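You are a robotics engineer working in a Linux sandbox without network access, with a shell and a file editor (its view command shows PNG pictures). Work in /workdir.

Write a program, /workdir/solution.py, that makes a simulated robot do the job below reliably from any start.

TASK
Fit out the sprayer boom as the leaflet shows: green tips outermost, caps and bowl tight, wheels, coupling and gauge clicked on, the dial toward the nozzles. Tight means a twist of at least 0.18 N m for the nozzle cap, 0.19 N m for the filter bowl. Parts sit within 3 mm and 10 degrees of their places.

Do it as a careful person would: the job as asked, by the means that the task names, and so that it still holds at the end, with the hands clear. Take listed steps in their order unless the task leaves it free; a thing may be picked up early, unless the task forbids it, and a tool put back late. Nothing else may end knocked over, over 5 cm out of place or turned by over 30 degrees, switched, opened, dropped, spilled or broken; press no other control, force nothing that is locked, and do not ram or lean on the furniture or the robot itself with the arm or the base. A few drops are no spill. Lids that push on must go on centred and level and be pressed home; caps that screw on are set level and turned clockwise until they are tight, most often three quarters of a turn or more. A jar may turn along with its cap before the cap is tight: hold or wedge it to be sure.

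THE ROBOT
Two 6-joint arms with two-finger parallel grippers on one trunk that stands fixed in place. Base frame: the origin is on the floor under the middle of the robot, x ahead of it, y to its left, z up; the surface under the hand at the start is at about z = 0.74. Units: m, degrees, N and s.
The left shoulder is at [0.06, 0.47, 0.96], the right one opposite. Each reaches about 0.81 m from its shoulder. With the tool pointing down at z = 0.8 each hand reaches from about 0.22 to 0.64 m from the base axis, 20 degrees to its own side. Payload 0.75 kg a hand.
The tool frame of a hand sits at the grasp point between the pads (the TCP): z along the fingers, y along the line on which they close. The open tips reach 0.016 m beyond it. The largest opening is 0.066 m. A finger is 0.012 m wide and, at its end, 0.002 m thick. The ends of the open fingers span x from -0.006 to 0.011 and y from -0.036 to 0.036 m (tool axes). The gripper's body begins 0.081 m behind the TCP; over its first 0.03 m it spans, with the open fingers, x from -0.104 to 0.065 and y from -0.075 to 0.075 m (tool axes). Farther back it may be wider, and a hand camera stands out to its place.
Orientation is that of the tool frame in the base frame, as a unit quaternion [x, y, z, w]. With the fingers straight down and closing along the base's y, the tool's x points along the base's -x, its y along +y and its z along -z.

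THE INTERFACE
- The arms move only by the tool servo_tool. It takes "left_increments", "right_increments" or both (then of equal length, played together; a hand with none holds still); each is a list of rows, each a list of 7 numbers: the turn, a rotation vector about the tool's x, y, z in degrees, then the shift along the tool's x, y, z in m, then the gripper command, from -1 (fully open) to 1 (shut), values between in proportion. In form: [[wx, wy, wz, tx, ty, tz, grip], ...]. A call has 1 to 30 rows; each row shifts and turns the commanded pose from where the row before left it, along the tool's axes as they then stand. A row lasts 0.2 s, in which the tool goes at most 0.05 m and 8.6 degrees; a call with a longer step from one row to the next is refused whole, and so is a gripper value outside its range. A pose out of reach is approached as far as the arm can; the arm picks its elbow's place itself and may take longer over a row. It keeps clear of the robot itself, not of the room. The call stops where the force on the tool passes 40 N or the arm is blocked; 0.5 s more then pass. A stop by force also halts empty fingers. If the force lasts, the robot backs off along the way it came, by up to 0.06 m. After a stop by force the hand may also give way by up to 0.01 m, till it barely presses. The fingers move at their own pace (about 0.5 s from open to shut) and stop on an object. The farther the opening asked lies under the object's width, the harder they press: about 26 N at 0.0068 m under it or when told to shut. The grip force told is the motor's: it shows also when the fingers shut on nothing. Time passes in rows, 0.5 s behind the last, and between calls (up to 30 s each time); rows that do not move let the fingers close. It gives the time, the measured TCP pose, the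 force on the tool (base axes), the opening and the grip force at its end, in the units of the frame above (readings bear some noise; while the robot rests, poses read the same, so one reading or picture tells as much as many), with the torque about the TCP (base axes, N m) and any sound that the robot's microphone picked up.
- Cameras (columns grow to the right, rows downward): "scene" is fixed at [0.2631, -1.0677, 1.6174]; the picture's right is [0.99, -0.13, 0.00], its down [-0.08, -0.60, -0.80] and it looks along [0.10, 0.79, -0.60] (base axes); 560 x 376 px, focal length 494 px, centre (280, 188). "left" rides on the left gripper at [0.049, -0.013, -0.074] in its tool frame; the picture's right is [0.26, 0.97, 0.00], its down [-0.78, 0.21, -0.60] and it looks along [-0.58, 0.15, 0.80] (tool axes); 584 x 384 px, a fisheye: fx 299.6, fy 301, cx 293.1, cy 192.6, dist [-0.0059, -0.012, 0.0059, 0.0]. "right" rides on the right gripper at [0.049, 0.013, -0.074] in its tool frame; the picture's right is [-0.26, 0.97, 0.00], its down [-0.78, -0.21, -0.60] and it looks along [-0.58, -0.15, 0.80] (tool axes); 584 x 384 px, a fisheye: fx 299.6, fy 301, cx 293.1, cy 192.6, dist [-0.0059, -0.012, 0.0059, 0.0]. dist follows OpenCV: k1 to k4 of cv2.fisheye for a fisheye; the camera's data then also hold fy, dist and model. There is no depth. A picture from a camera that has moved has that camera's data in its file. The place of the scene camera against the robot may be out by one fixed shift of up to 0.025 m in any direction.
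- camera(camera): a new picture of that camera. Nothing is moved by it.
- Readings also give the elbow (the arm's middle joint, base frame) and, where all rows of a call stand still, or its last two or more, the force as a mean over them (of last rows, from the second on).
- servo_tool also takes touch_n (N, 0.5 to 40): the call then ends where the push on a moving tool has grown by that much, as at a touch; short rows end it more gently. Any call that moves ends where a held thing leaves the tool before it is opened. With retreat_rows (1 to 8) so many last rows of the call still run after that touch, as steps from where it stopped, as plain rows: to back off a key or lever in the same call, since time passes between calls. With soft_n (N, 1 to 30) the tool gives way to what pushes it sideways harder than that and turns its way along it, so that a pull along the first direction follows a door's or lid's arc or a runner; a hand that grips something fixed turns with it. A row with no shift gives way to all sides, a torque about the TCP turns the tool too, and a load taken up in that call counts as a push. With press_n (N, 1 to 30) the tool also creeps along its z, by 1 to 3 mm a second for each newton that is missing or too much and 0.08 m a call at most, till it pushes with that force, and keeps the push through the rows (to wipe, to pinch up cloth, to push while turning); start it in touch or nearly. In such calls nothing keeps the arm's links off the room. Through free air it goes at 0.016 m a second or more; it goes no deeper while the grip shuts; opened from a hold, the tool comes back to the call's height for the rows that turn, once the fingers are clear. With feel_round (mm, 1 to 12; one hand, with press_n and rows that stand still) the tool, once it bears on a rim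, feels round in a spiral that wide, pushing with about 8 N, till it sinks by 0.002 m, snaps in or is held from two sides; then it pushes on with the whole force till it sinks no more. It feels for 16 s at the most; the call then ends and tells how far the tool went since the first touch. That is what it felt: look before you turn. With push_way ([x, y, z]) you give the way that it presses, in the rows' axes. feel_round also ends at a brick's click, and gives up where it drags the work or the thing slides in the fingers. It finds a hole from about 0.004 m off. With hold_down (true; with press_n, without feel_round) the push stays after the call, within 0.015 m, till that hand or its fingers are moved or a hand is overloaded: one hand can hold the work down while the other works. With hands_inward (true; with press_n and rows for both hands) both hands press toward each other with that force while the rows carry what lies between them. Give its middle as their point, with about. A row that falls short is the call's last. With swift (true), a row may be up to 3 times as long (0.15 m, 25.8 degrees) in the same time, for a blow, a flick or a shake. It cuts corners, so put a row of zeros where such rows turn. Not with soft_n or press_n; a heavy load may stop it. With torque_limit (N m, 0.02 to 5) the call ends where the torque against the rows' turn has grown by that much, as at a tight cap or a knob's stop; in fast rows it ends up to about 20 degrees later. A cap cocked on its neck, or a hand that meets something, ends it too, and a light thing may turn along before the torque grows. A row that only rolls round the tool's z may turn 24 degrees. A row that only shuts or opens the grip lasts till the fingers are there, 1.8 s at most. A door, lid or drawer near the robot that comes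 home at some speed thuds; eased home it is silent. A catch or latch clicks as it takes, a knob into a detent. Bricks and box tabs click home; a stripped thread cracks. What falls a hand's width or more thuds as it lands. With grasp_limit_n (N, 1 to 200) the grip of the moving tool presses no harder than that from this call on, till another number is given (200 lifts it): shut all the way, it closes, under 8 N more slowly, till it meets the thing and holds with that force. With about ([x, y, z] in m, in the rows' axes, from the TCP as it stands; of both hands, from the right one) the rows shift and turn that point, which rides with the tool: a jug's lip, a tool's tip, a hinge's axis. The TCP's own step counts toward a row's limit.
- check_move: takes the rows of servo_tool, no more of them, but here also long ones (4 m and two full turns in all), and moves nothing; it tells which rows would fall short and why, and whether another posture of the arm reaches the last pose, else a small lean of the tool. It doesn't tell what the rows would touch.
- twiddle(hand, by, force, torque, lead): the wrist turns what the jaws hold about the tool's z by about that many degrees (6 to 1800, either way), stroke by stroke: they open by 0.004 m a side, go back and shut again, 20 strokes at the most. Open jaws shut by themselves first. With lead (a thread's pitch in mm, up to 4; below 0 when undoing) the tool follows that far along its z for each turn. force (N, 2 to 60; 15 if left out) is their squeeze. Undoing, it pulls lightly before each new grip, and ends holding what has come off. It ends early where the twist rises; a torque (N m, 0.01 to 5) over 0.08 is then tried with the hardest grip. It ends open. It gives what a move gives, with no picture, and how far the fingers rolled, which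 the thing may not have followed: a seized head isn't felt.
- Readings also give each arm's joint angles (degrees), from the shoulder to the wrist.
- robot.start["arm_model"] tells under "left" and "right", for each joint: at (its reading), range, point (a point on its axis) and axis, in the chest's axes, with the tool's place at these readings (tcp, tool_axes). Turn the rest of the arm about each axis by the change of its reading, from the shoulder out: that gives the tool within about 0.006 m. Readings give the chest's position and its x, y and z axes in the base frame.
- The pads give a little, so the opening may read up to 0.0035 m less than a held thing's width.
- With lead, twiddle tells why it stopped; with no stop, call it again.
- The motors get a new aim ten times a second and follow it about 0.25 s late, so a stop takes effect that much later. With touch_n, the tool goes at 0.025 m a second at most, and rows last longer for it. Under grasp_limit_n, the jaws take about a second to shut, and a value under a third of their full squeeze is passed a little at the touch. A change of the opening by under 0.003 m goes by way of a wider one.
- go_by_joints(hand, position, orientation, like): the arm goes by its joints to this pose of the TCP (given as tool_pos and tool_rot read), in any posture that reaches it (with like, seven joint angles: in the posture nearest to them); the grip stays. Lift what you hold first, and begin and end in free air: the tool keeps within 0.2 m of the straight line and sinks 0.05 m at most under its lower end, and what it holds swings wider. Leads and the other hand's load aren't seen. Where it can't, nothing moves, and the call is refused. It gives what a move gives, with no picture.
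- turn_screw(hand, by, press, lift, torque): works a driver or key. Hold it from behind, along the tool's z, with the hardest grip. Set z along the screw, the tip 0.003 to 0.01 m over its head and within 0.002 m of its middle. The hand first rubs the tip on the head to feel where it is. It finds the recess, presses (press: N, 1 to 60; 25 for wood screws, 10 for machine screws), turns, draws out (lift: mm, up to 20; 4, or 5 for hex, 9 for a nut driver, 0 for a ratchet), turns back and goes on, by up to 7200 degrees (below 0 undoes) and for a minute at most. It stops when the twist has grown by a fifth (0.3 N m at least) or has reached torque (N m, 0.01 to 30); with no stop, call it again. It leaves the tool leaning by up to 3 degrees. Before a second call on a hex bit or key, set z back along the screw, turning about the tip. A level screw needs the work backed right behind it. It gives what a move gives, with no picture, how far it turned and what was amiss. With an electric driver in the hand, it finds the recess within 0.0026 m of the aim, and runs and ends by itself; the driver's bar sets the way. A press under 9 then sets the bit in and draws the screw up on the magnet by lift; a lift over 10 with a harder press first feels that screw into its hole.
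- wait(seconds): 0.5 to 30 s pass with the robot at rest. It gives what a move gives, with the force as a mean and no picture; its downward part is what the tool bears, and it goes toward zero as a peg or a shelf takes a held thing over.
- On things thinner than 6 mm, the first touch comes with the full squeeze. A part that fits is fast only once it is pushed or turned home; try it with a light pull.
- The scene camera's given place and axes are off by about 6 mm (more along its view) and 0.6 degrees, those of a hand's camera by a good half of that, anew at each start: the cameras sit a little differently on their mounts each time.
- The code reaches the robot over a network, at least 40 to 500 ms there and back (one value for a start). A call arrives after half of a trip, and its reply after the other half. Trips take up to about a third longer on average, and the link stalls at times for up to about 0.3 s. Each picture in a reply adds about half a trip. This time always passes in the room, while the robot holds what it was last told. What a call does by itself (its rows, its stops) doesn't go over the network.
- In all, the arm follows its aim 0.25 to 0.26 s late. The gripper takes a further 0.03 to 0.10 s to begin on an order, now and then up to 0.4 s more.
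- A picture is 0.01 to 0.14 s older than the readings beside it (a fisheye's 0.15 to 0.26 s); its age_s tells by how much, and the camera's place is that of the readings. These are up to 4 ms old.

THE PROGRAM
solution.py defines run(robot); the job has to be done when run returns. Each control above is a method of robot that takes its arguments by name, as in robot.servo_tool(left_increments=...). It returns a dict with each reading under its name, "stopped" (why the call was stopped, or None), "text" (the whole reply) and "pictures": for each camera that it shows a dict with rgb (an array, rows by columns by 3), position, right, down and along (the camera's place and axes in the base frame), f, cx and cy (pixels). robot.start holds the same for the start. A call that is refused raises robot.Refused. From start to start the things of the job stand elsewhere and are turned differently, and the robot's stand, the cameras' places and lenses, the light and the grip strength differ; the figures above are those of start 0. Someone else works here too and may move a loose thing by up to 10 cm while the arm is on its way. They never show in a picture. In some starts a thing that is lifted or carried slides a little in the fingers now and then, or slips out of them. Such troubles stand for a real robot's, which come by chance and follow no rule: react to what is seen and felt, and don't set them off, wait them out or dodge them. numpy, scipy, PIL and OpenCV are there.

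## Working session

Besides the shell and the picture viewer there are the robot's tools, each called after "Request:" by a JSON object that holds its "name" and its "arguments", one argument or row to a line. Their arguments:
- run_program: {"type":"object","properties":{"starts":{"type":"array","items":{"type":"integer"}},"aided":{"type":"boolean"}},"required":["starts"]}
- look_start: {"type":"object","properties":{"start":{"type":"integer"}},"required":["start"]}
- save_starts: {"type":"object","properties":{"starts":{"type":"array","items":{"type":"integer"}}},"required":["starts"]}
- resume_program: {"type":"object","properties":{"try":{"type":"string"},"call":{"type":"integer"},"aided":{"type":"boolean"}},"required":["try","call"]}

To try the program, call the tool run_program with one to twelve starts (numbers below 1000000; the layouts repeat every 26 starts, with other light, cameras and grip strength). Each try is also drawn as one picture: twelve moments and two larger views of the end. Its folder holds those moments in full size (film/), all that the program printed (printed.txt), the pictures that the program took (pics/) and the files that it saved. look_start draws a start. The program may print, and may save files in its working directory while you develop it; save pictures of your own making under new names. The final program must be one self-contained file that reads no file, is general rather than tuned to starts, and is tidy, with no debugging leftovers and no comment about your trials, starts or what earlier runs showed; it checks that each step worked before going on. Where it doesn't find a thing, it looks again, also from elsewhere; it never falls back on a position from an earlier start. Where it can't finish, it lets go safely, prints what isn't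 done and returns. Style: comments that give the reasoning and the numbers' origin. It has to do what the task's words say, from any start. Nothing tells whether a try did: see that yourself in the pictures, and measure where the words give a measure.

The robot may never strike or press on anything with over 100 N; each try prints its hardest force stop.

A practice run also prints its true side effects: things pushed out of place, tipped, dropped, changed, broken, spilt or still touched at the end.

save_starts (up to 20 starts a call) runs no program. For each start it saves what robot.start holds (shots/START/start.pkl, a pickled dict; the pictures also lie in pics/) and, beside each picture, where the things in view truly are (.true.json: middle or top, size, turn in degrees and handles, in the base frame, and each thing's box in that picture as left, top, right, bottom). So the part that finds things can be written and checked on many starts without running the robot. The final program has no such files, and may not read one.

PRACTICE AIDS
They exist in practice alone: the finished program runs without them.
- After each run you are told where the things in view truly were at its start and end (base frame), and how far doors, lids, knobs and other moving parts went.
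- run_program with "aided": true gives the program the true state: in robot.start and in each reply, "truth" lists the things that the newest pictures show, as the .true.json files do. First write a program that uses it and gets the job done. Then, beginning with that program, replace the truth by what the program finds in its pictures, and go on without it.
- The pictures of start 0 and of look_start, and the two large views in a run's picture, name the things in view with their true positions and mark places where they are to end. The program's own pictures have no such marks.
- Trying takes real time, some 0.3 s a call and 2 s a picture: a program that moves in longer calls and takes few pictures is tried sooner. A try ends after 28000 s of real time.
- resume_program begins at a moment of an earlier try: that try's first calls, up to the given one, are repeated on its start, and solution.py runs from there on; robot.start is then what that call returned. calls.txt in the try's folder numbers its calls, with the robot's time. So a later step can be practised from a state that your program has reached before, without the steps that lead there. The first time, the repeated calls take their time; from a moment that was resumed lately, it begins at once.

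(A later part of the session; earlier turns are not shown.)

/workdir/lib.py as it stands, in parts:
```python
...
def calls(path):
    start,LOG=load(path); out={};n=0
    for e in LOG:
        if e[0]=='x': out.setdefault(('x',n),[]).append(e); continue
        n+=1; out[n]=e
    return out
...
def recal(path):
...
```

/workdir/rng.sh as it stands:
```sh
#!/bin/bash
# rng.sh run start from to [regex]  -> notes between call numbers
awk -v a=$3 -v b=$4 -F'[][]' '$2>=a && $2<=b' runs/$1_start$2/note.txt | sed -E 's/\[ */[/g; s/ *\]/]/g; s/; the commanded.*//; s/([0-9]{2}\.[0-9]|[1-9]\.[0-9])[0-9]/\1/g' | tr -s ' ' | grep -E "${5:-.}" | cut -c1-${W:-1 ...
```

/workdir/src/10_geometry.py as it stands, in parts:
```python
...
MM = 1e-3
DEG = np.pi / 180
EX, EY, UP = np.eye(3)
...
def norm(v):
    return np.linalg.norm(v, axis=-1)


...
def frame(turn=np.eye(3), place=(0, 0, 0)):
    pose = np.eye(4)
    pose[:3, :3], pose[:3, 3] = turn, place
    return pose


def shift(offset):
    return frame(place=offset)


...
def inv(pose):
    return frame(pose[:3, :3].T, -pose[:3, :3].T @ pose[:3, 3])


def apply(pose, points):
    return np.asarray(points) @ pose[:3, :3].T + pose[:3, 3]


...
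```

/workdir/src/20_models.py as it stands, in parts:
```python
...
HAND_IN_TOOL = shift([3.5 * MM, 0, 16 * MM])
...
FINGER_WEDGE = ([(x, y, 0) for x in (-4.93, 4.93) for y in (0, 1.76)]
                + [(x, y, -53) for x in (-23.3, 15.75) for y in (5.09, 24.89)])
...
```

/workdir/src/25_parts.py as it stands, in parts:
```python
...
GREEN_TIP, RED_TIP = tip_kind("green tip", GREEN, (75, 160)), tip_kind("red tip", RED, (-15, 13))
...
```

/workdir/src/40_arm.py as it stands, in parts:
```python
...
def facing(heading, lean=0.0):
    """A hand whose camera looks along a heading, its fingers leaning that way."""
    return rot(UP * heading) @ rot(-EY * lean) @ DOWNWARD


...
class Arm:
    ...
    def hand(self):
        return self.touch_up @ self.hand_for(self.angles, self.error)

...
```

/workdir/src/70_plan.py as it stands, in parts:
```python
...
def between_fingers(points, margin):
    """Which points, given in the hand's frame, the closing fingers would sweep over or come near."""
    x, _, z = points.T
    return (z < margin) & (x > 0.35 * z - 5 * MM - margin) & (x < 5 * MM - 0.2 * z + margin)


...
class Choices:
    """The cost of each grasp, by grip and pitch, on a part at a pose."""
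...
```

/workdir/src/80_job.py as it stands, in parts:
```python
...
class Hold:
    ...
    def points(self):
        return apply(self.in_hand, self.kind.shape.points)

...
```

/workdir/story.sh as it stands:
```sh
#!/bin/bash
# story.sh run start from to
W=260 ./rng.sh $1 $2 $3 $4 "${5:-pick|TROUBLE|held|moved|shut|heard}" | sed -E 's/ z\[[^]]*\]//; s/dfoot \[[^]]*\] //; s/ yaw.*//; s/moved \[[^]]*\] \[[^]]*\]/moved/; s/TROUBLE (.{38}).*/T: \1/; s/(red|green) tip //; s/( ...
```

```bash
cd /workdir && echo 65; W=200 ./rng.sh 015 65 55 75 | grep -vE "guess|boom|slid"; echo 56;  W=200 ./rng.sh 015 56 160 206 | grep -vE "guess|boom|slid"
```

```text
65
[56] search left [0.47 0.48] 0.14 [2, 1, 4, 2, 2, 4, 1, 1, 2, 1, 1]
[56] surveyed 36.4 [0.47 0.06] [('block', [63.0, -360.0]), ('rack', [62.0, 324.0]), ('rack', [-25.0, 323.0])]
[56] pick red tip [0.48 -0.01 0.76] left rescue 4.7 pitch 26 lean 26 open 16.7
[60] moved [-1.4 -0.34 -0.1] [-0.04 0.13 -0.] tilt 0 TRUE [-1.2 5.6 0.2] z[10. 32.] tilt 0 yaw 75
[60] pick red tip [0.47 -0.01 0.76] left rescue 6.1 pitch 27 lean 28 open 16.7
[64] moved [-0.05 0.04 -0.11] [0.04 0.05 -0.] tilt 0 TRUE [-1.1 5.6 0.3] z[10. 32.] tilt 0 yaw 75
[65] settle [0.25 0.7 -0.12] [1.1 -1.6 1.6]
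[66] settle [-2.6 2.1 -7.0] [-7.2 9.2 9.9]
[67] settle [-2.6 2.4 -6.9] [-8.8 11.2 12.5]
[68] TROUBLE the left hand has met something
[68] pick red tip [0.47 -0.01 0.76] right rescue 6.1 pitch 9 lean 9 open 17.4
[74] moved [0.21 0.14 0.22] [0.14 -0.24 0.] tilt 0 TRUE [-1.3 5.5 0.1] z[10. 32.] tilt 0 yaw 75
[75] settle [-0.27 0.77 3.1] [0.8 2.5 1.3]
56
[160] moved [-1.1 4.1 0.56] [0.34 0.11 0.] tilt 0 TRUE [-3.7 -8.1 0.5] z[0. 29.] tilt 0 yaw 107
[161] settle [5.7 -0.32 1.3] [-7.7 -3.6 2.7]
[162] settle [0.02 -1.3 -0.86] [2.2 0.4 -2.4]
[163] settle [-0.63 -0.09 -0.39] [-4.3 -2.9 2.8]
[164] shut 19.6 21.4 pinch [0.88 0.09 -3.8]
[166] held 0.55 w 19.6 pinch [-0.32 -0.6 -6.] dfoot [-1.4 -0.89 -1.8] drot [0.47 -0.74 -0.15] TRUE [-4. -6. -1.7] z[26. 55.] tilt 0 yaw 106
[169] held 0.56 w 19.6 pinch [0.18 -0.44 -6.7] dfoot [0.48 0.01 -0.69] drot [0.22 -0.05 -0.23] TRUE [-4.9 -0.9 1.1] z[86. 115.] tilt 2 yaw -13
[170] over foot [-0.66 -1.0 32.5] goal 32.3 F [-4.1, -5.7, 0.5] w 19.6
[171] over foot [-0.74 0.09 29.0] goal 29.0 F [-3.3, -3.8, 0.7] w 19.6
[172] push foot [2.5 1.8 25.4] goal 21.0 F [-0.8, 2.0, 6.3] w 19.6
[173] stir foot [-0.48 1.1 25.5] goal 25.4 F [2.8, 0.4, 2.7] w 19.6
[174] push foot [1.3 0.9 25.4] goal 17.5 F [-3.5, -1.5, 11.2] w 19.6
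[176] held 0.57 w 19.6 pinch [0.3 -0.38 -7.2] dfoot [0.46 -0.06 -0.94] drot [0.18 1.1 -0.18] TRUE [-4.5 -1.7 0.5] z[81. 111.] tilt 2 yaw -13
[178] held 0.54 w 19.6 pinch [0.18 -0.47 -6.9] dfoot [-0.04 -0.11 0.26] drot [-0.02 0.25 -0.05] TRUE [-5.1 -1.3 0.6] z[84. 114.] tilt 2 yaw -13
[179] over foot [1.0 0.37 32.4] goal 32.1 F [-2.8, -2.5, 1.1] w 19.6
[180] over foot [0.27 0.04 29.2] goal 29.1 F [0.1, -1.5, 2.3] w 19.6
[181] push foot [1.1 0.88 25.7] goal 21.2 F [-1.1, 0.9, 6.7] w 19.6
[182] stir foot [-0.47 0.14 25.2] goal 25.7 F [3.1, 2.3, 2.8] w 19.6
[183] push foot [0.47 0.08 25.2] goal 17.2 F [-3.5, -0.8, 10.3] w 19.6
[185] held 0.55 w 19.6 pinch [0.01 -0.47 -6.9] dfoot [0.94 -0.22 -1.4] drot [-0.3 3.7 -0.86] TRUE [-4.9 -1.4 0.8] z[81. 112.] tilt 4 yaw -13
[187] held 0.55 w 19.6 pinch [-0.03 -0.49 -6.7] dfoot [0.14 -0.03 -0.02] drot [-0.17 0.65 -0.15] TRUE [-5.3 -0. 1.2] z[84. 114.] tilt 1 yaw -14
[188] over foot [-0.22 -0.25 31.8] goal 31.9 F [-2.6, -3.8, 2.1] w 19.6
[189] over foot [0.8 0.69 30.5] goal 29.6 F [0.3, 0.4, 1.6] w 19.6
[190] push foot [0.84 0.85 25.2] goal 22.5 F [-1.3, -0.4, 3.4] w 19.6
[191] push foot [1.8 0.65 25.2] goal 17.2 F [-3.2, -2.1, 10.3] w 19.6
[192] stir foot [-0.43 0.17 25.2] goal 25.2 F [1.8, 2.3, 1.7] w 19.6
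[193] push foot [0.97 0.41 25.2] goal 17.2 F [-2.2, -1.3, 10.8] w 19.6
[195] held 0.56 w 19.6 pinch [-0.42 -0.58 -6.4] dfoot [-0.01 -0.36 -0.22] drot [-0.22 1.4 -0.88] TRUE [-5.4 0.2 1.5] z[82. 111.] tilt 1 yaw -15
[197] held 0.56 w 19.6 pinch [-0.4 -0.58 -6.4] dfoot [0.05 0. -0.05] drot [-0.19 0.09 -0.12] TRUE [-6.1 0.4 0.9] z[85. 114.] tilt 1 yaw -15
[198] over foot [0.51 -0.02 32.2] goal 32.1 F [-2.3, -3.6, 1.5] w 19.6
[199] over foot [1.4 1.2 29.6] goal 29.2 F [1.3, 0.5, 1.2] w 19.6
[200] push foot [1.0 0.72 24.7] goal 21.6 F [0.8, 0.9, 4.0] w 19.6
[201] push foot [1.8 0.58 24.5] goal 16.7 F [-0.4, 1.0, 8.6] w 19.5
[202] stir foot [-0.55 0.07 24.2] goal 24.5 F [3.8, 3.8, 3.1] w 19.5
[203] push foot [0.89 -0.15 24.1] goal 16.2 F [-4.6, -4.2, 12.6] w 19.5
[205] held 0.51 w 19.5 pinch [-0.72 -0.61 -6.5] dfoot [0.41 -0.55 -1.2] drot [-0.57 2.9 -1.7] TRUE [-5.4 0.5 1.5] z[82. 112.] tilt 3 yaw -15
```

```bash
cd /workdir && W=200 ./rng.sh 015 56 150 235 "boom|pick|REVIEW|TROUBLE|held" | sed -E 's/dfoot.*TRUE/TRUE/' ; W=200 ./rng.sh 015 56 0 150 "REVIEW|cal "; W=200 ./rng.sh 015 56 236 1100 "REVIEW.*-150"; cat src/50_boom.py
```

```text
[156] boom 0.58 892 [0.22 0.74 -0.72] [-0.1 0.1 0.02]
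[156] REVIEW strainer at -50 mm along the boom 1 (array([0.15, -0.12, -0.12]), 1) home True fast True TRUE [-3.5 -4.2 -0.3] z[48. 77.] tilt 0 yaw 114
[156] SEAT strainer at -150 mm along the boom 1 t 385.9
[156] pick strainer [0.62 -0.02 0.75] right direct 7.3 pitch 48 lean 48 open 29.0
[158] boom 0.59 128 [0.42 1.3 0.17] [-0.02 -0.12 0.01]
[160] boom 0.42 70 [-0.27 3.0 1.2] [-0.32 -0.34 0.]
[166] boom 0.4 89 [-0.22 -2.8 1.2] [-0.03 -0.45 -0.41]
[166] held 0.55 w 19.6 pinch [-0.32 -0.6 -6.] TRUE [-4. -6. -1.7] z[26. 55.] tilt 0 yaw 106
[169] boom 0.72 121 [0.46 -1.2 -0.09] [0.16 -0.42 0.25]
[169] held 0.56 w 19.6 pinch [0.18 -0.44 -6.7] TRUE [-4.9 -0.9 1.1] z[86. 115.] tilt 2 yaw -13
[176] boom 0.7 122 [0.06 0.19 0.14] [-0.01 -0.04 0.03]
[176] held 0.57 w 19.6 pinch [0.3 -0.38 -7.2] TRUE [-4.5 -1.7 0.5] z[81. 111.] tilt 2 yaw -13
[178] boom 0.7 117 [-0.08 -0.15 -0.14] [0.04 0.01 0.01]
[178] held 0.54 w 19.6 pinch [0.18 -0.47 -6.9] TRUE [-5.1 -1.3 0.6] z[84. 114.] tilt 2 yaw -13
[185] boom 0.72 118 [0.08 -0.11 -0.38] [0.05 0. 0.02]
[185] held 0.55 w 19.6 pinch [0.01 -0.47 -6.9] TRUE [-4.9 -1.4 0.8] z[81. 112.] tilt 4 yaw -13
[187] boom 0.69 88 [0.11 -0.79 0.15] [0.05 0.09 -0.08]
[187] held 0.55 w 19.6 pinch [-0.03 -0.49 -6.7] TRUE [-5.3 -0. 1.2] z[84. 114.] tilt 1 yaw -14
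[195] boom 0.67 84 [0.28 0.08 -0.1] [0.05 0.07 -0.07]
[195] held 0.56 w 19.6 pinch [-0.42 -0.58 -6.4] TRUE [-5.4 0.2 1.5] z[82. 111.] tilt 1 yaw -15
[197] boom 0.66 65 [0.29 -0.41 -0.66] [0.12 0.22 -0.02]
[197] held 0.56 w 19.6 pinch [-0.4 -0.58 -6.4] TRUE [-6.1 0.4 0.9] z[85. 114.] tilt 1 yaw -15
[205] boom 0.66 76 [0.01 0.07 0.18] [-0.02 0.05 -0.05]
[205] held 0.51 w 19.5 pinch [-0.72 -0.61 -6.5] TRUE [-5.4 0.5 1.5] z[82. 112.] tilt 3 yaw -15
[205] TROUBLE the strainer at -150 mm along the boom does not go on
[207] boom 0.58 458 [-0.29 0.67 1.6] [0.23 0.32 0.29]
[207] held 0.48 w 19.5 pinch [-0.59 -0.52 -7.0] TRUE [-4.2 -1.7 -1.4] z[20. 49.] tilt 1 yaw 3
[214] boom 0.63 634 [-0.56 0.7 0.04] [-0.23 -0.01 0.02]
[216] boom 0.73 809 [-0.06 0.02 0.23] [-0.14 0.18 0.05]
[216] REVIEW strainer at -150 mm along the boom 2 none home False fast False TRUE none
[216] SEAT strainer at -150 mm along the boom 2 t 511.4
[216] pick strainer [0.36 -0.11 0.75] right direct 0.9 pitch 6 lean 6 open 29.0
[218] boom 0.67 1321 [0.53 -0.35 -0.28] [-0.01 -0.13 0.02]
[220] boom 0.59 381 [0.51 0.25 0.43] [-0.12 -0.01 -0.02]
[225] boom 0.6 295 [-0.25 0.2 0.43] [-0.07 0.08 -0.04]
[225] held 0.43 w 19.6 pinch [0.7 -0.55 -3.7] TRUE [-2.2 -4.6 0.3] z[24. 53.] tilt 2 yaw 3
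[227] boom 0.57 479 [0.13 0.04 -1.5] [-0.13 -0.18 0.09]
[227] held 0.47 w 19.6 pinch [1.0 -0.48 -4.6] TRUE [-4.4 -4.9 1.2] z[84. 113.] tilt 1 yaw -77
[17] cal left 8 8 [-0. 0.28 -0.38 -0.83 0.79 1.8 -0.01 -0.07 0.43] [0.71 0.67 -1.0 -0.47] [44.4 -14.1 -88.7]
[34] cal right 8 8 [0.15 0.21 -0.43 0.63 -1.1 2.7 0.27 -0.15 0.62] [-0.57 1.0 -0.31 -0.18] [41.8 13.8 -88.4]
[90] REVIEW strainer at 150 mm along the boom 1 (array([0.18, 0.02, 0.]), 0) home True fast True TRUE [-1.8 -4.2 -0.3] z[48. 77.] tilt 0 yaw -155
[113] REVIEW strainer at 50 mm along the boom 1 (array([0.01, 0.06, 0.43]), 0) home True fast True TRUE [-2.7 -4.2 -0.3] z[48. 77.] tilt 0 yaw 123
[237] REVIEW strainer at -150 mm along the boom 1 (array([-0.1 , -0.01, -0.03]), 0) home True fast True TRUE [-4.3 -4.2 -0.3] z[48. 77.] tilt 0 yaw -78
[450] REVIEW green tip at -150 mm along the boom 1 (array([0.22, 0.04, -0.06]), 1) home True fast True TRUE [-4.3 -4.2 -0.1] z[72. 94.] tilt 0 yaw -13
[713] REVIEW cap at -150 mm along the boom 1 (array([-0.06, 0.22, 0.11]), 0) home True fast True TRUE [-4.3 -4.2 -0.4] z[64. 83.] tilt 0 yaw 117


# ---------------------------------------------------------------- the boom, and the arms' errors

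def upright(x, y, yaw=0.0, z=TABLE_Z):
    return frame(yaw_matrix(yaw), (x, y, z))


def likeliest(shape, view, others, xs, ys, yaws):
    """Of a grid of poses on the bench, the one where a large thing's pattern correlates best with the view."""
    eye, low, high = np.array([-0.1, 0, 2.0]), shape.points.min(0) - 18 * MM, shape.points.max(0) + 18 * MM
    rays = unit(grid(np.linspace(low[0], high[0], 17), np.linspace(low[1], high[1], 31), [0]) - eye)
    depth, colour = shape.cast(eye, rays)
    bench = np.isinf(depth)
    depth[bench], colour[bench] = -eye[2] / rays[bench, 2], TABLE
    points, pattern = eye + depth[:, None] * rays, tone(colour) - tone(colour).mean(0)
    image, free = cv2.GaussianBlur(tone(view.rgb), (0, 0), 2.5), np.float32(np.isinf(view.render(others)[0]))
    best = (-1, None)
    for yaw in yaws:
        places = grid(xs, ys, [TABLE_Z])
        pixels = view.project(points @ yaw_matrix(yaw).T + places[:, None])
        weight = (sample(free, pixels) * view.shows(pixels))[..., None]
        seen = sample(image, pixels)
        seen = (seen - (seen * weight).sum(1, keepdims=True) / (weight.sum(1, keepdims=True) + 1)) * weight
        score = (seen * pattern).sum((1, 2)) / np.sqrt((seen ** 2).sum((1, 2)) * (pattern ** 2).sum() + 1e-6)
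        if score.max() > best[0]:
            best = (score.max(), frame(yaw_matrix(yaw), places[score.argmax()]))
    return best[1]


class Boom:
    """The boom's pose. Being rigid and rich in edges, it also serves as the arms' calibration target."""

    LOCKED = 0.4        # share of edges found; a right fit has over 0.5, a wrong one under 0.3
    # How far the readings may be out: the task gives some mm and 2 to 6 degrees.
    ERRORS = np.r_[np.array([1, 1, 1.5, 3, 3, 3, 1.5, 1.5, 1.5]) * DEG, np.array([3, 3, 3, 3]) * MM]
    PLAY = np.r_[np.array([0.25, 0.25, 0.6]) * DEG, [0.6 * MM] * 3]     # what no fixed error explains

    def __init__(self, arms):
        self.arms, self.pose, self.sightings = arms, None, []

    def sight(self, arm, view):
        """Looks for the boom in a view, and if it is there, learns from it."""
        view = arm.placed(view)
        fingers = arm.fingers(view)
        if self.pose is None:       # anywhere that both arms might reach
            ranges = np.arange(0.36, 0.6, 0.01), np.arange(-0.4, 0.4, 0.01), np.arange(-20, 21, 5) * DEG
        else:
            steps = np.arange(-2, 3) * 0.6 if any(s[0] is arm for s in self.sightings) else np.arange(-6, 7)
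            ranges = self.pose[0, 3] + steps * 0.01, self.pose[1, 3] + steps * 0.01, rotvec(self.pose)[2] + steps * 2 * DEG
        fit = Fit([(view, [fingers])], BOOM, likeliest(BOOM, view, [fingers], *ranges),
                  spread(*[3 * DEG] * 3, *[12 * MM] * 3), (14, 10, 6, 3))
        if fit.share < self.LOCKED or fit.count < 100:
            return False
        hand = fingers[1]
        to_hand = np.kron(np.eye(2), hand[:3, :3].T)
        to_hand[3:, :3] = hand[:3, :3].T @ np.cross(np.eye(3), hand[:3, 3] - apply(fit.pose, BOOM.centre)).T
        doubt = to_hand @ np.linalg.inv(fit.information) @ to_hand.T + np.diag(self.PLAY ** 2)
        self.sightings.append((arm, view.angles, inv(hand) @ fit.pose, np.linalg.inv(np.linalg.cholesky(doubt))))
        if self.pose is None:
            self.pose = fit.pose
        self._solve()
        return True

    def touch_up(self, arm, view, others):
        """Corrects where the hand is taken to be, if the view shows enough of the boom; gives the view so placed."""
        fit = Fit([(view, [arm.fingers(view), *others])], BOOM_CLOSE_UP, self.pose, spread(*[0.5 * DEG] * 3, *[2.5 * MM] * 3),
                  (12, 6, 3), apply(inv(self.pose), arm.hand[:3, 3]))
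        note('    boom', round(fit.share, 2), round(fit.count), (self.pose @ inv(fit.pose) @ arm.hand - arm.hand)[:3, 3] / MM, rotvec(self.pose @ inv(fit.pose)) / DEG)  #D
        if fit.share > 0.8 * self.LOCKED and fit.count > 60:
            arm.touch_up = self.pose @ inv(fit.pose) @ arm.touch_up
        return view.moved(arm.hand @ arm.mount)

    def near(self, point, margin):
        return (abs(apply(inv(self.pose), point)[:2]) < np.multiply(PLATE_HALF, MM) + margin).all()

    def _solve(self):
        """The boom's pose, flat on the bench, and the arms' errors that best explain all sightings."""
        def unpack(x):
            return upright(x[0] / 100, x[1] / 100, x[2] * DEG), dict(zip(self.arms, x[3:].reshape(2, -1) * self.ERRORS))

        def misses(x):
            pose, errors = unpack(x)
            rests = [(seen @ inv(pose) @ arm.hand_for(q, errors[arm]), weight) for arm, q, seen, weight in self.sightings]
            return np.concatenate([x[3:]] + [weight @ np.r_[rotvec(rest), rest[:3, 3]] for rest, weight in rests])

        start = np.r_[self.pose[:2, 3] * 100, rotvec(self.pose)[2] / DEG,
                      np.concatenate([arm.error / self.ERRORS for arm in self.arms])]
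        self.pose, errors = unpack(least_squares(misses, start, loss="soft_l1", f_scale=2, max_nfev=8).x)
        for arm in self.arms:
            arm.error = errors[arm]
```

```bash
cd /workdir && W=210 ./rng.sh 015 57 855 960 | grep -vE "guess|boom [0-9]|slid|seated" | sed -E 's/dfoot.*TRUE/TRUE/; s/ z\[[^]]*\]//'
```

```text
[857] held 0.64 w 21.3 pinch [1.4 0.25 -5.9] TRUE [3.2 -1.9 0.7] tilt 2 yaw -90
[858] over foot [-1.6 0.14 24.6] goal 24.0 F [8.4, 6.9, -1.4] w 21.3
[859] over foot [-0.35 0.53 20.8] goal 20.4 F [-1.6, -0.6, 1.2] w 21.3
[860] push foot [-1.2 0.06 11.9] goal 12.8 F [-4.7, -2.4, 0.3] w 21.3
[861] push foot [-0.71 0.53 5.6] goal 3.9 F [-0.9, -0.1, 2.4] w 21.3
[862] push foot [-0.71 0.56 1.3] goal -0.5 F [1.2, 0.7, 3.9] w 21.3
[863] bear 6 foot [-1.0 -0.35 1.5] goal 1.3 F [1.2, 2.8, -1.0] w 21.3
[864] ! heard: snap
[864] bear 9 foot [-1.0 -0.14 0.71] goal 1.5 F [-1.0, 2.6, -5.0] w 21.3
[877] settle [1.9 0.83 1.8] [-4.8 -3.9 0.8]
[878] settle [-1.6 0.55 -0.57] [-0.5 -0.3 1.9]
[879] shut 21.3 33.1 pinch [1.9 -0.54 -3.6]
[880] ! heard: pop
[881] held 0.58 w 21.3 pinch [1.1 0.36 -4.3] TRUE [3. 1.2 -0.] tilt 0 yaw -91
[883] held 0.51 w 21.3 pinch [1.1 0.22 -4.1] TRUE [2.9 1.4 1.2] tilt 18 yaw -92
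[884] over foot [-0.25 -0.67 22.0] goal 22.5 F [-6.3, -4.8, -0.2] w 21.3
[885] over foot [1.4 0.33 20.3] goal 20.2 F [-7.1, -5.4, -0.2] w 21.3
[886] push foot [1.7 2.2 15.8] goal 12.3 F [-0.5, -0.6, 3.8] w 21.3
[887] push foot [1.6 2.3 15.7] goal 7.8 F [-0.8, -1.2, 6.1] w 21.3
[888] stir foot [0.23 -1.5 16.7] goal 15.7 F [6.1, 2.3, 1.3] w 21.1
[889] push foot [1.5 3.1 15.1] goal 8.7 F [-2.4, -1.5, 4.8] w 21.1
[891] held 0.59 w 21.1 pinch [1.3 0.09 -4.2] TRUE [2.7 -2.9 0.9] tilt 16 yaw -92
[893] held 0.63 w 21.1 pinch [1.5 0.2 -4.6] TRUE [3.5 -2.5 1.2] tilt 0 yaw -91
[894] over foot [0.01 -1.1 23.2] goal 23.2 F [7.4, 5.4, -1.8] w 21.1
[895] over foot [0.76 -1.0 19.6] goal 19.9 F [9.3, 7.6, -0.9] w 21.1
[896] push foot [-0.84 0.79 12.5] goal 11.6 F [1.9, 0.2, 0.9] w 21.1
[897] push foot [-0.75 0.89 6.2] goal 4.5 F [0.9, 0.5, 1.6] w 21.1
[898] push foot [-0.75 0.68 1.2] goal -0.5 F [-3.5, -3.7, 2.8] w 21.1
[899] bear 6 foot [-0.45 0.18 2.7] goal 1.2 F [2.8, 2.5, 0.0] w 21.1
[900] bear 9 foot [-0.46 0.19 2.6] goal 2.7 F [3.6, 3.7, 0.5] w 21.1
[901] bear 12 foot [-0.34 0.1 1.4] goal 2.6 F [5.6, 6.7, 3.2] w 21.1
[902] ! heard: snap
[902] bear 15 foot [0.14 0.69 -0.12] goal 1.4 F [6.7, 4.2, 16.0] w 21.1
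[915] settle [0.9 -1.0 1.4] [-3.3 -3.8 0.6]
[916] settle [-1.1 2.2 -1.7] [0.4 1.1 1.8]
[917] settle [1.9 -0.76 1.7] [-2.8 -5. 0.4]
[918] settle [0.36 -0.26 0.04] [2.6 4.3 -3.]
[919] shut 48.3 33.4 pinch [-0.12 0.25 -4.1]
[920] ! heard: pop
[921] held 0.64 w 48.3 pinch [0.28 0.06 -3.5] TRUE [2.9 -1.1 0.3] tilt 0 yaw -91
[923] held 0.65 w 48.3 pinch [0.24 0.05 -3.4] TRUE [3. -1.6 0.5] tilt 0 yaw -90
[924] over foot [0.46 0.16 22.9] goal 23.0 F [3.5, 3.7, -0.5] w 48.3
[925] over foot [0.04 0.25 20.4] goal 20.2 F [1.6, 1.1, 0.9] w 48.3
[926] push foot [0.76 0.69 15.0] goal 12.4 F [-2.0, -2.3, 2.6] w 48.3
[927] push foot [1.8 0.6 14.7] goal 7.0 F [-0.5, -0.9, 8.7] w 48.3
[928] stir foot [-3.8 0.01 6.3] goal 14.7 F [6.9, 8.2, -1.9] w 48.3
[929] push foot [-1.1 0.77 3.5] goal -0.5 F [-1.9, -1.9, 4.8] w 48.3
[930] bear 6 foot [-1.5 0.38 3.4] goal 3.5 F [5.9, 4.7, -2.2] w 48.3
[931] bear 9 foot [-1.6 0.47 2.4] goal 3.4 F [3.7, 2.6, 1.2] w 48.3
[932] ! heard: snap
[932] bear 12 foot [-0.69 0.62 0.38] goal 2.4 F [-1.5, -4.7, 13.5] w 48.3
[933] ! heard: pop
[943] settle [-2.8 1.1 -3.4] [5.3 7. -0.7]
[944] settle [-0.29 0.18 -0.46] [1.2 1.3 1.3]
[945] settle [0.57 0.88 0.64] [0.2 -0.3 1.5]
[946] ! heard: snap
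[946] shut 48.9 33.4 pinch [-0.32 -0.88 -4.8]
[954] pick coupling [0.29 -0.01 0.76] left direct 0.3 pitch 6 lean 6 open 34.6
[959] moved [-0.37 -0.42 -1.1] [0.56 -0.06 0.] tilt 0 TRUE none
[960] settle [0.99 -2.6 -1.4] [1.4 -0.9 1.9]
```

```bash
cd /workdir && W=230 ./rng.sh 015 57 845 955 "REVIEW|SEAT|seated|pick"; grep -h "REVIEW gauge" runs/01[345]_start*/note.txt | sed -E 's/.*boom//; s/array//; s/z\[[^]]*\]//' | tr -s ' ' | cut -c1-130
```

```text
[872] seated 0.38 0.19 354 [1.2 -0.07 -2.8] [-1.0 0.11 -9.6]
[872] seated 0.36 0.19 350 [-0.22 0.05 -1.3] [-0.37 0.47 -1.0]
[872] seated 0.37 0.19 354 [-0.09 0.05 -0.96] [-0.28 0.42 -0.69]
[872] seated 0.27 0.15 341 [0.17 -0.31 -3.1] [-0.48 -0.08 -72.7]
[874] seated 0.59 0.31 463 [-0.64 -2.9 -0.76] [-4.1 0.82 -0.44]
[874] seated 0.58 0.32 460 [-0.64 -4.0 -0.68] [-5.3 0.82 -0.41]
[874] seated 0.59 0.31 452 [-0.73 -3.6 -0.65] [-4.7 0.91 -0.52]
[874] seated 0.32 0.15 289 [5.0 -5.7 -6.3] [-12.3 -7.3 -28.8]
[874] REVIEW gauge at -32 mm along the boom 2 (array([-0.64, -2.9, -0.76]), 4) home False fast True TRUE [3. -1.5 0.8] z[51. 127.] tilt 0 yaw -91
[874] SEAT gauge at -32 mm along the boom 2 t 1714.6
[910] seated 0.37 0.19 355 [-0.34 0.02 -1.4] [-0.31 0.59 -1.5]
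[910] seated 0.38 0.17 354 [1.3 -0.14 -3.1] [-1.2 -0.04 -10.8]
[910] seated 0.38 0.19 343 [0.73 -0.06 -2.6] [0.15 -1.1 2.7]
[910] seated 0.24 0.14 325 [0.11 -0.13 -3.0] [-0.34 0.19 -69.9]
[912] seated 0.58 0.29 447 [-0.72 6.3 -0.58] [6.4 0.86 -0.67]
[912] seated 0.57 0.3 441 [-0.73 -5.6 -0.47] [-7.0 0.8 -0.57]
[912] seated 0.58 0.29 435 [-0.77 -5.1 -0.54] [-6.4 0.85 -0.65]
[912] seated 0.59 0.28 437 [-0.64 4.8 -0.67] [4.6 0.76 -0.71]
[912] REVIEW gauge at -32 mm along the boom 2 (array([-0.72, 6.3, -0.58]), 6) home False fast True TRUE [3. -1.5 0.8] z[51. 127.] tilt 0 yaw -91
[912] SEAT gauge at -32 mm along the boom 3 t 1778.9
[940] seated 0.6 0.51 622 [-0.26 0.08 -0.62] [-0.5 0.47 0.22]
[940] seated 0.6 0.51 623 [-0.28 0.12 -0.62] [-0.47 0.48 0.36]
[940] seated 0.6 0.5 621 [-0.25 0.04 -0.6] [-0.53 0.46 0.08]
[940] seated 0.6 0.51 622 [-0.27 0.08 -0.56] [-0.48 0.44 0.22]
[940] REVIEW gauge at -32 mm along the boom 1 (array([-0.28, 0.12, -0.62]), 1) home True fast False TRUE [3. -1.5 0.8] z[51. 127.] tilt 0 yaw -90
[940] SEAT gauge at -32 mm along the boom 4 t 1827.5
[954] seated 0.61 0.48 591 [-0.23 0.08 -0.35] [-0.51 0.52 0.74]
[954] seated 0.61 0.48 592 [-0.24 0.12 -0.37] [-0.47 0.54 0.85]
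[954] seated 0.61 0.48 591 [-0.24 0.07 -0.29] [-0.49 0.49 0.74]
[954] seated 0.6 0.46 576 [-0.22 0.03 -0.33] [-0.54 0.51 0.6]
[954] REVIEW gauge at -32 mm along the boom 1 (array([-0.24, 0.12, -0.37]), 1) home True fast True TRUE [3. -1.5 0.8] z[51. 127.] tilt 0 yaw -90
[954] SEAT coupling at 165 mm along the boom 1 t 1850.8
[954] pick coupling [0.29 -0.01 0.76] left direct 0.3 pitch 6 lean 6 open 34.6
 1 (([-0.13, -0.09, -0.19]), 1) home True fast False TRUE none
 1 (([-0.1 , -0.11, -0.2 ]), 1) home True fast True TRUE none
 2 (([-0.39, 2.91, -1.08]), 2) home False fast True TRUE none
 1 (([-0.02, 0.02, -0.15]), 0) home True fast True TRUE none
 1 (([-0.15, 0.08, -0.26]), 1) home True fast True TRUE none
 1 (([-0.07, 0.06, -0.23]), 0) home True fast True TRUE [ 0.3 -0.7 0.8] tilt 0 yaw -90
 1 (([-0.32, 0.1 , -0.59]), 1) home True fast True TRUE [3.5 4.2 0.8] tilt 0 yaw -90
 1 (([-0.16, 0.09, 1.09]), 1) home True fast False TRUE none
 1 (([-0.17, 0.12, -0.18]), 1) home True fast True TRUE none
 1 (([-0.23, -0.06, -0.05]), 1) home True fast True TRUE none
 1 (([-0.35, -0.01, -0.03]), 1) home True fast True TRUE none
 1 (([-0.14, 0.11, -0.49]), 1) home True fast True TRUE [-1.4 2.1 0.8] tilt 0 yaw -90
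 1 (([-0.04, -0.05, 0.02]), 1) home True fast True TRUE none
 1 (([-0.22, -0.04, -0. ]), 1) home True fast False TRUE none
 1 (([ 0.01, 0.05, -0.16]), 0) home True fast True TRUE none
 1 (([-0.21, 0.12, -0.36]), 1) home True fast True TRUE [-0.7 -0.3 0.8] tilt 0 yaw -90
 1 (([-0.19, -0.04, 0.96]), 1) home True fast False TRUE none
 1 (([-0.22, -0.03, -0.35]), 1) home True fast True TRUE none
 1 (([-0.06, 0.09, -0.18]), 1) home True fast False TRUE [ 0.3 -3.3 0.8] tilt 0 yaw -90
 1 (([-0.2 , -0.01, 0.01]), 0) home True fast True TRUE [ 0.3 -3.3 0.8] tilt 0 yaw -90
 2 (([-0.6 , -2.23, -0.79]), 3) home True fast True TRUE [-4.5 -2.4 0.8] tilt 0 yaw -90
 1 (([-0.38, -0.03, -0.21]), 0) home True fast True TRUE none
 1 (([ 0.1 , 0.09, -1.48]), 0) home True fast True TRUE [-1.3 0.9 0.8] tilt 0 yaw -91
 2 none home False fast False TRUE none
 1 (([-0.22, 0.1 , -0.22]), 1) home True fast True TRUE none
 1 (([-0.04, 0.1 , -0.29]), 1) home True fast True TRUE [1.9 4.2 0.8] tilt 0 yaw -90
 1 (([ 0.85, 0.15, -1.28]), 1) home True fast True TRUE [5.3 4.4 0.8] tilt 0 yaw -88
 1 (([-0.16, 0.02, -0.36]), 1) home True fast True TRUE [-2.8 1. 0.8] tilt 0 yaw -90
 1 (([-0.01, 0.1 , -0.13]), 1) home True fast False TRUE none
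 1 (([-0.41, -0. , -1.21]), 1) home True fast True TRUE none
 1 (([-0.14, 0.07, -0.46]), 1) home True fast True TRUE [ 2.5 -1. 0.8] tilt 0 yaw -89
 1 (([-0.14, -0.08, -0.07]), 1) home True fast True TRUE none
 1 (([-0.02, 0.05, -0.26]), 0) home True fast True TRUE none
 1 (([-0.09, 0.07, -0.23]), 1) home True fast True TRUE none
 1 (([-0.14, 0.03, -0.25]), 0) home True fast True TRUE none
 1 (([-0.1 , 0.09, -0.17]), 1) home True fast True TRUE none
 2 (([-0.64, -2.92, -0.76]), 4) home False fast True TRUE [ 3. -1.5 0.8] tilt 0 yaw -91
 2 (([-0.72, 6.36, -0.58]), 6) home False fast True TRUE [ 3. -1.5 0.8] tilt 0 yaw -91
 1 (([-0.28, 0.12, -0.62]), 1) home True fast False TRUE [ 3. -1.5 0.8] tilt 0 yaw -90
 1 (([-0.24, 0.12, -0.37]), 1) home True fast True TRUE [ 3. -1.5 0.8] tilt 0 yaw -90
 1 (([-0.09, 0.02, -0.28]), 1) home True fast True TRUE none
 1 (([-0.1 , -0.01, 0.09]), 1) home True fast True TRUE [-1.4 5.6 0.8] tilt 0 yaw -89
 1 (([-0.16, -0.08, -0.35]), 1) home True fast True TRUE none
 1 (([-0.39, -0.04, 0.07]), 1) home True fast True TRUE [3.4 3.9 0.8] tilt 0 yaw -90
 1 (([-0.08, 0.06, -0.02]), 0) home True fast True TRUE none
```

```bash
cd /workdir && export OMP_NUM_THREADS=1 && cat > e1.py <<'E'
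from lib import *
def pp(kind,pitch,margin):
    wider = kind.shape.points[kind.round & (abs(kind.shape.points[:, 1]) > kind.grips[0][1] / 2 + 1.5 * MM)]
    depth = 4.5 * MM if abs(pitch) < 50 * DEG else 3.2 * MM
    for height in np.arange(kind.pinch, kind.height + 5.5 * MM, 0.5 * MM):
        pose = frame(facing(0, pitch), UP * height) @ shift(UP * depth)
        if not between_fingers(apply(inv(pose), wider), margin * MM).any(): return round(height/MM,1)
for p in sorted(Choices.PITCHES): print(round(p/DEG),[float(pp(RED_TIP,p,m) or 0) for m in (2.2,3,4,4.5)],end=' | ')
print(FINGER_WEDGE, HAND_IN_TOOL)
for s,ns in ((53,(301,304,319,321,357)),(70,(244,246,283))):
    path=f'runs/015_start{s}'; C=calls(path)
    arms,B,V=recal(path)
    for n in ns:
        e=C['x',n][0]; arm,v=V[n]; hand=e[1]@inv(arm.mount); T=C[n][2]['truth']; c=apply(e[2][0][1],RED_TIP.shape.centre)
        t=min(T,key=lambda t:norm(t['centre']-c)); print(s,n,'true-model',(t['centre']-c)/MM,'hand axes x',hand[:3,0],'z',hand[:3,2],'part axis in hand',(inv(hand)@e[2][0][1])[:3,2], t['tilt'])
E
python3 e1.py; ./story.sh 015 70 228 300 | cut -c1-150
```

```text
-153 [0.0, 0.0, 0.0, 0.0] | -146 [0.0, 0.0, 0.0, 0.0] | -139 [0.0, 0.0, 0.0, 0.0] | -132 [0.0, 0.0, 0.0, 0.0] | -125 [0.0, 0.0, 0.0, 0.0] | -118 [26.0, 27.0, 0.0, 0.0] | -111 [23.5, 24.5, 25.5, 26.0] | -104 [21.0, 22.0, 23.5, 24.0] | -97 [19.5, 20.5, 21.5, 22.0] | -90 [18.5, 19.0, 20.0, 20.5] | -83 [17.0, 18.0, 19.0, 19.5] | -76 [16.5, 17.0, 18.0, 18.5] | -69 [16.5, 16.5, 17.5, 18.0] | -62 [16.5, 16.5, 18.0, 18.5] | -55 [16.5, 17.0, 18.0, 18.5] | -48 [16.5, 18.0, 19.0, 19.5] | -42 [17.0, 18.0, 19.0, 19.5] | -36 [16.5, 17.5, 18.5, 19.5] | -30 [16.5, 17.5, 19.0, 19.5] | -24 [16.5, 17.5, 18.5, 19.0] | -18 [16.5, 17.0, 18.0, 19.0] | -12 [16.5, 16.5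, 17.5, 18.0] | -6 [16.5, 16.5, 17.0, 17.5] | 0 [16.5, 16.5, 16.5, 17.0] | 6 [16.5, 16.5, 17.0, 17.5] | 12 [16.5, 16.5, 17.5, 18.0] | 18 [16.5, 17.0, 18.0, 19.0] | 24 [16.5, 17.0, 19.0, 19.5] | 30 [17.0, 18.0, 19.0, 20.0] | 36 [17.0, 18.0, 19.0, 20.0] | 42 [17.0, 18.0, 19.0, 19.5] | 48 [17.5, 18.0, 19.5, 20.0] | 55 [16.5, 17.5, 18.5, 19.0] | 62 [16.5, 17.5, 18.5, 19.0] | 69 [16.5, 17.0, 18.0, 18.5] | 76 [16.5, 16.5, 17.5, 18.0] | 83 [16.5, 17.0, 18.0, 18.5] | 90 [17.0, 18.0, 19.0, 19.5] | 97 [18.0, 19.0, 20.0, 20.5] | 104 [19.5, 20.5, 21.5, 22.0] | 111 [21.0, 22.0, 23.0, 24.0] | 118 [23.0, 24.0, 25.5, 26.0] | 125 [26.0, 27.0, 0.0, 0.0] | 132 [0.0, 0.0, 0.0, 0.0] | 139 [0.0, 0.0, 0.0, 0.0] | 146 [0.0, 0.0, 0.0, 0.0] | 153 [0.0, 0.0, 0.0, 0.0] | 180 [0.0, 0.0, 0.0, 0.0] | [(-4.93, 0, 0), (-4.93, 1.76, 0), (4.93, 0, 0), (4.93, 1.76, 0), (-23.3, 5.09, -53), (-23.3, 24.89, -53), (15.75, 5.09, -53), (15.75, 24.89, -53)] [[1.   0.   0.   0.  ]
 [0.   1.   0.   0.  ]
 [0.   0.   1.   0.02]
 [0.   0.   0.   1.  ]]
53 301 true-model [ 3.13  3.32 -0.37] hand axes x [ 1.    0.01 -0.06] z [-0.06 -0.01 -1.  ] part axis in hand [-0.93  0.15  0.34] 105
53 304 true-model [2.26 5.42 0.76] hand axes x [-0.59  0.8  -0.04] z [-0.   -0.05 -1.  ] part axis in hand [-0.93  0.17  0.34] 106
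53 319 true-model [-0.42  6.34  5.9 ] hand axes x [ 0.63 -0.58 -0.51] z [-0.37  0.35 -0.86] part axis in hand [ 0.97  0.01 -0.23] 114
53 321 true-model [-1.66  3.42  8.79] hand axes x [ 0.65 -0.58 -0.49] z [-0.35  0.35 -0.87] part axis in hand [ 0.97  0.01 -0.25] 113
53 357 true-model [1.87 4.63 1.44] hand axes x [-0.85  0.53  0.07] z [-0.02  0.09 -1.  ] part axis in hand [-0.97  0.03  0.24] 107
70 244 true-model [2.58 8.39 6.93] hand axes x [-0.01 -0.86 -0.5 ] z [ 0.    0.5  -0.86] part axis in hand [ 0.96  0.01 -0.26] 109
70 246 true-model [2.73 8.61 5.92] hand axes x [-0.02 -0.86 -0.51] z [ 0.    0.51 -0.86] part axis in hand [ 0.96  0.01 -0.27] 110
70 283 true-model [5.77 8.84 7.3 ] hand axes x [-0.17 -0.76 -0.62] z [ 0.13  0.61 -0.78] part axis in hand [ 0.93 -0.02 -0.36] 112
[228] held 0.71 w 10.5 pinch [3.2 0.11 -5.9] drot [-0.21 -0.6 0.1] TRUE [2.4 5. 1.4] tilt 106
[233] pick [0.32 0.08 0.75] right relay 39 5.0 pitch 76 lean 31 open 19.8
[239] moved tilt 106 TRUE [2.1 2.3 2.8] tilt 107
[242] shut 10.2 33.7 pinch [1.5 -0.61 -3.3]
[244] held 0.09 w 10.2 pinch [1.2 0.56 -2.6] drot [0.14 0.9 0.2] TRUE [2.6 8.4 6.9] tilt 109
[244] T: the picture does not show how the red 
[246] held 0.09 w 10.2 pinch [1.3 0.54 -2.5] drot [0.24 1.3 0.3] TRUE [2.7 8.6 5.9] tilt 110
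[253] pick [0.3 0.08 0.75] right relay 39 4.9 pitch 83 lean 23 open 19.8
[257] moved tilt 106 TRUE [9.6 17. -0.6] tilt 107
[257] TROUBLE the is no longer where it was
[261] pick [0.31 0.09 0.75] left relay 39 6.0 pitch 83 lean 26 open 19.8
[266] moved tilt 107 TRUE [4. 4. 1.2] tilt 107
[270] shut 18.4 32.7 pinch [-1.2 -0.63 -3.1]
[270] T: the is not in the hand as it s
[273] pick [0.31 0.09 0.75] left relay 39 6.7 pitch 69 lean 38 open 19.8
[278] moved tilt 107 TRUE [4.3 0. 1.7] tilt 107
[281] shut 10.5 32.8 pinch [0.98 -0.56 -3.9]
[283] held 0.17 w 10.5 pinch [2.4 -0.1 -3.1] drot [-0.32 -0.23 -0.9] TRUE [5.8 8.8 7.3] tilt 112
[283] T: the picture does not show how the red 
[285] held 0.15 w 10.5 pinch [2.3 -0.1 -3.0] drot [-0.31 -0.1 -0.81] TRUE [9.8 8.5 5.] tilt 113
[290] pick [0.32 0.08 0.75] right relay 39 5.8 pitch 76 lean 31 open 19.8
[297] moved tilt 180 TRUE [6.1 6.7 -3.2] tilt 107
[297] pick [0.33 0.08 0.75] left rescue 10.8 pitch 180 lean 0 open 24.9
```

```bash
cd /workdir && cat c7.py; cat b13.py | head -50
```

```text
from lib import *
rows=[]
for s in sys.argv[1:]:
    for n,kind,view,arm,w,old,new,tilt,B in held_cases('runs/012_start'+s):
        bench=Bench(B); hand=view.pose@inv(arm.mount); shape=kind.shape; fing=arm.fingers(view,w)
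        first=min(i for i,q in enumerate(SEATS) if q.kind is kind); first=4 if 'tip' in kind.name else first
        bench.fitted={q:Thing(q.kind,q.pose(B.pose)) for q in SEATS[:first]}
        g=bench.glance(view,fing); views=[(view,g.scene)]
        if abs(angle_between((hand@old)[:3,2],UP)/DEG-tilt)>4: continue
        def cands(in_hand):
            pinch,axis=apply(in_hand,UP*kind.pinch),in_hand[:3,2]
            pose=hand@shift(-EY*pinch[1])@turn_about(pinch,swing(axis,axis*[1,0,1]))@in_hand
            axes=np.kron(np.eye(2),hand[:3,:3].T); axes[:3,:3]=np.cross(hand[:3,1],pose[:3,2]),hand[:3,1],pose[:3,2]
            belief=axes.T@spread(2*DEG,4*DEG,6*DEG,1.5*MM,.5*MM,1.5*MM)@axes; o=[]
            for turn,drop in ((0,0),(0,5),(0,10),(18,2),(-18,2),(40,2),(-40,2)):
                f=Fit(views,shape,raised(turn_about(apply(hand,pinch),rot(hand[:3,1]*turn*DEG))@pose,-drop*MM),belief,(12,6,3),UP*kind.pinch)
                o.append((inv(hand)@f.pose,f.share,f.count,*g.match(shape,f.pose)[:3],norm(apply(f.pose,shape.centre)-view.eye)))
            return o
        base=cands(old); ref=base[0][0]; rng=np.random.default_rng(n); pinch=apply(ref,UP*kind.pinch)
        turn,drop=[(0,4),(0,8),(12,2),(-12,2),(25,3),(-25,3)][rng.integers(6)]
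        pert=inv(hand)@raised(hand@turn_about(pinch,rot(EY*turn*DEG))@ref,drop*MM)
        rows.append((s,n,kind.name,old,ref,base,(turn,drop),pert,cands(pert)))
pickle.dump(rows,open('held_%s.pkl'%sys.argv[1],'wb'))
from lib import *
K={k.name:k for k in Bench.KINDS}
def world(s):
    arms,B,V=calibrated(s); be=Bench(B); T=truth(s); f=f'runs/007_start{s}/things.pkl'
    if not os.path.exists(f):
        for i in (2,13,3,14):
            if be.leaflet_edges<60: be.find_leaflet(V[i][1],V[i][0].fingers(V[i][1]))
        for vi,(a,v) in enumerate(V): be.notice(be.glance(v,a.fingers(v)))
        for th in be.things:
          if any(t['tilt']>50 and norm(t['centre']-th.centre)<.02 for t in T):
            G=[be.glance(v,a.fingers(v)) for a,v in V if v.shows(v.project(th.centre),20)]
            th.pose=max((upright(*th.centre[:2],y*DEG,be.ground(th.centre))@th.kind.rests[1] for y in range(0,360,10)),key=lambda p:sum(g.match(th.kind.shape,p,4)[0] for g in G))
        pickle.dump(([p for _,p in be.leaflet],[(t.kind.name,t.pose) for t in be.things]),open(f,'wb'))
    l,t=pickle.load(open(f,'rb')); be.leaflet=[(LEAFLET,p) for p in l]; be.things=[Thing(K[n],p) for n,p in t]
    return arms,B,be,V
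if __name__=='__main__':
  for s in map(int,sys.argv[1:]):
    arms,B,be,V=world(s); t0=time.time(); o=[]
    for seat in SEATS:
        th=max((t for t in be.things if t.kind is seat.kind),key=lambda t:t.centre[1],default=None)
        if th is None: o.append('NONE '+seat.name); continue
        if not th.standing: o.append('LYING%s%s'%(th.pose[:3,2],(apply(inv(B.pose),th.centre)/MM).round()))
        for i in range(5):
            try: pl=Planner(arms,be,th,seat); m=pl.best(); d=m is pl.direct
            except Trouble: o.append('FAIL '+seat.name+str((apply(inv(B.pose),th.centre)/MM).round())); break
            if m.end is None:
                h=th.pose@m.grasp.pose; o.append('RESCUE %s %s %.1f lean %d skew %d open %d clear %.1f at %s'%(th.kind.name,m.arm.side[0],m.cost,angle_between(h[:3,2],-UP)/DEG,angle_between(h[:3,1],th.pose[:3,2])/DEG,m.grasp.opening/MM,pl.relief.clearance(apply(h,hand_skin(m.grasp.opening)))/MM,(m.grasp.pose[:3,3]/MM).round())); break
            if not d or m.cost>2.5 or i: o.append('%s%s %s %.1f p%d'%(th.kind.name[:3],'' if d else '-R%d'%(np.arccos(m.end[2,2]*.99999)/DEG),m.arm.side[0],m.cost,angle_between(m.grasp.pose[:3,2],-UP)/DEG))
            th.pose=m.end
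            if d: break
        be.things.remove(th); th.pose=seat.pose(B.pose); be.fitted[seat]=th
    print(s,round(time.time()-t0),'s',' | '.join(o))
```

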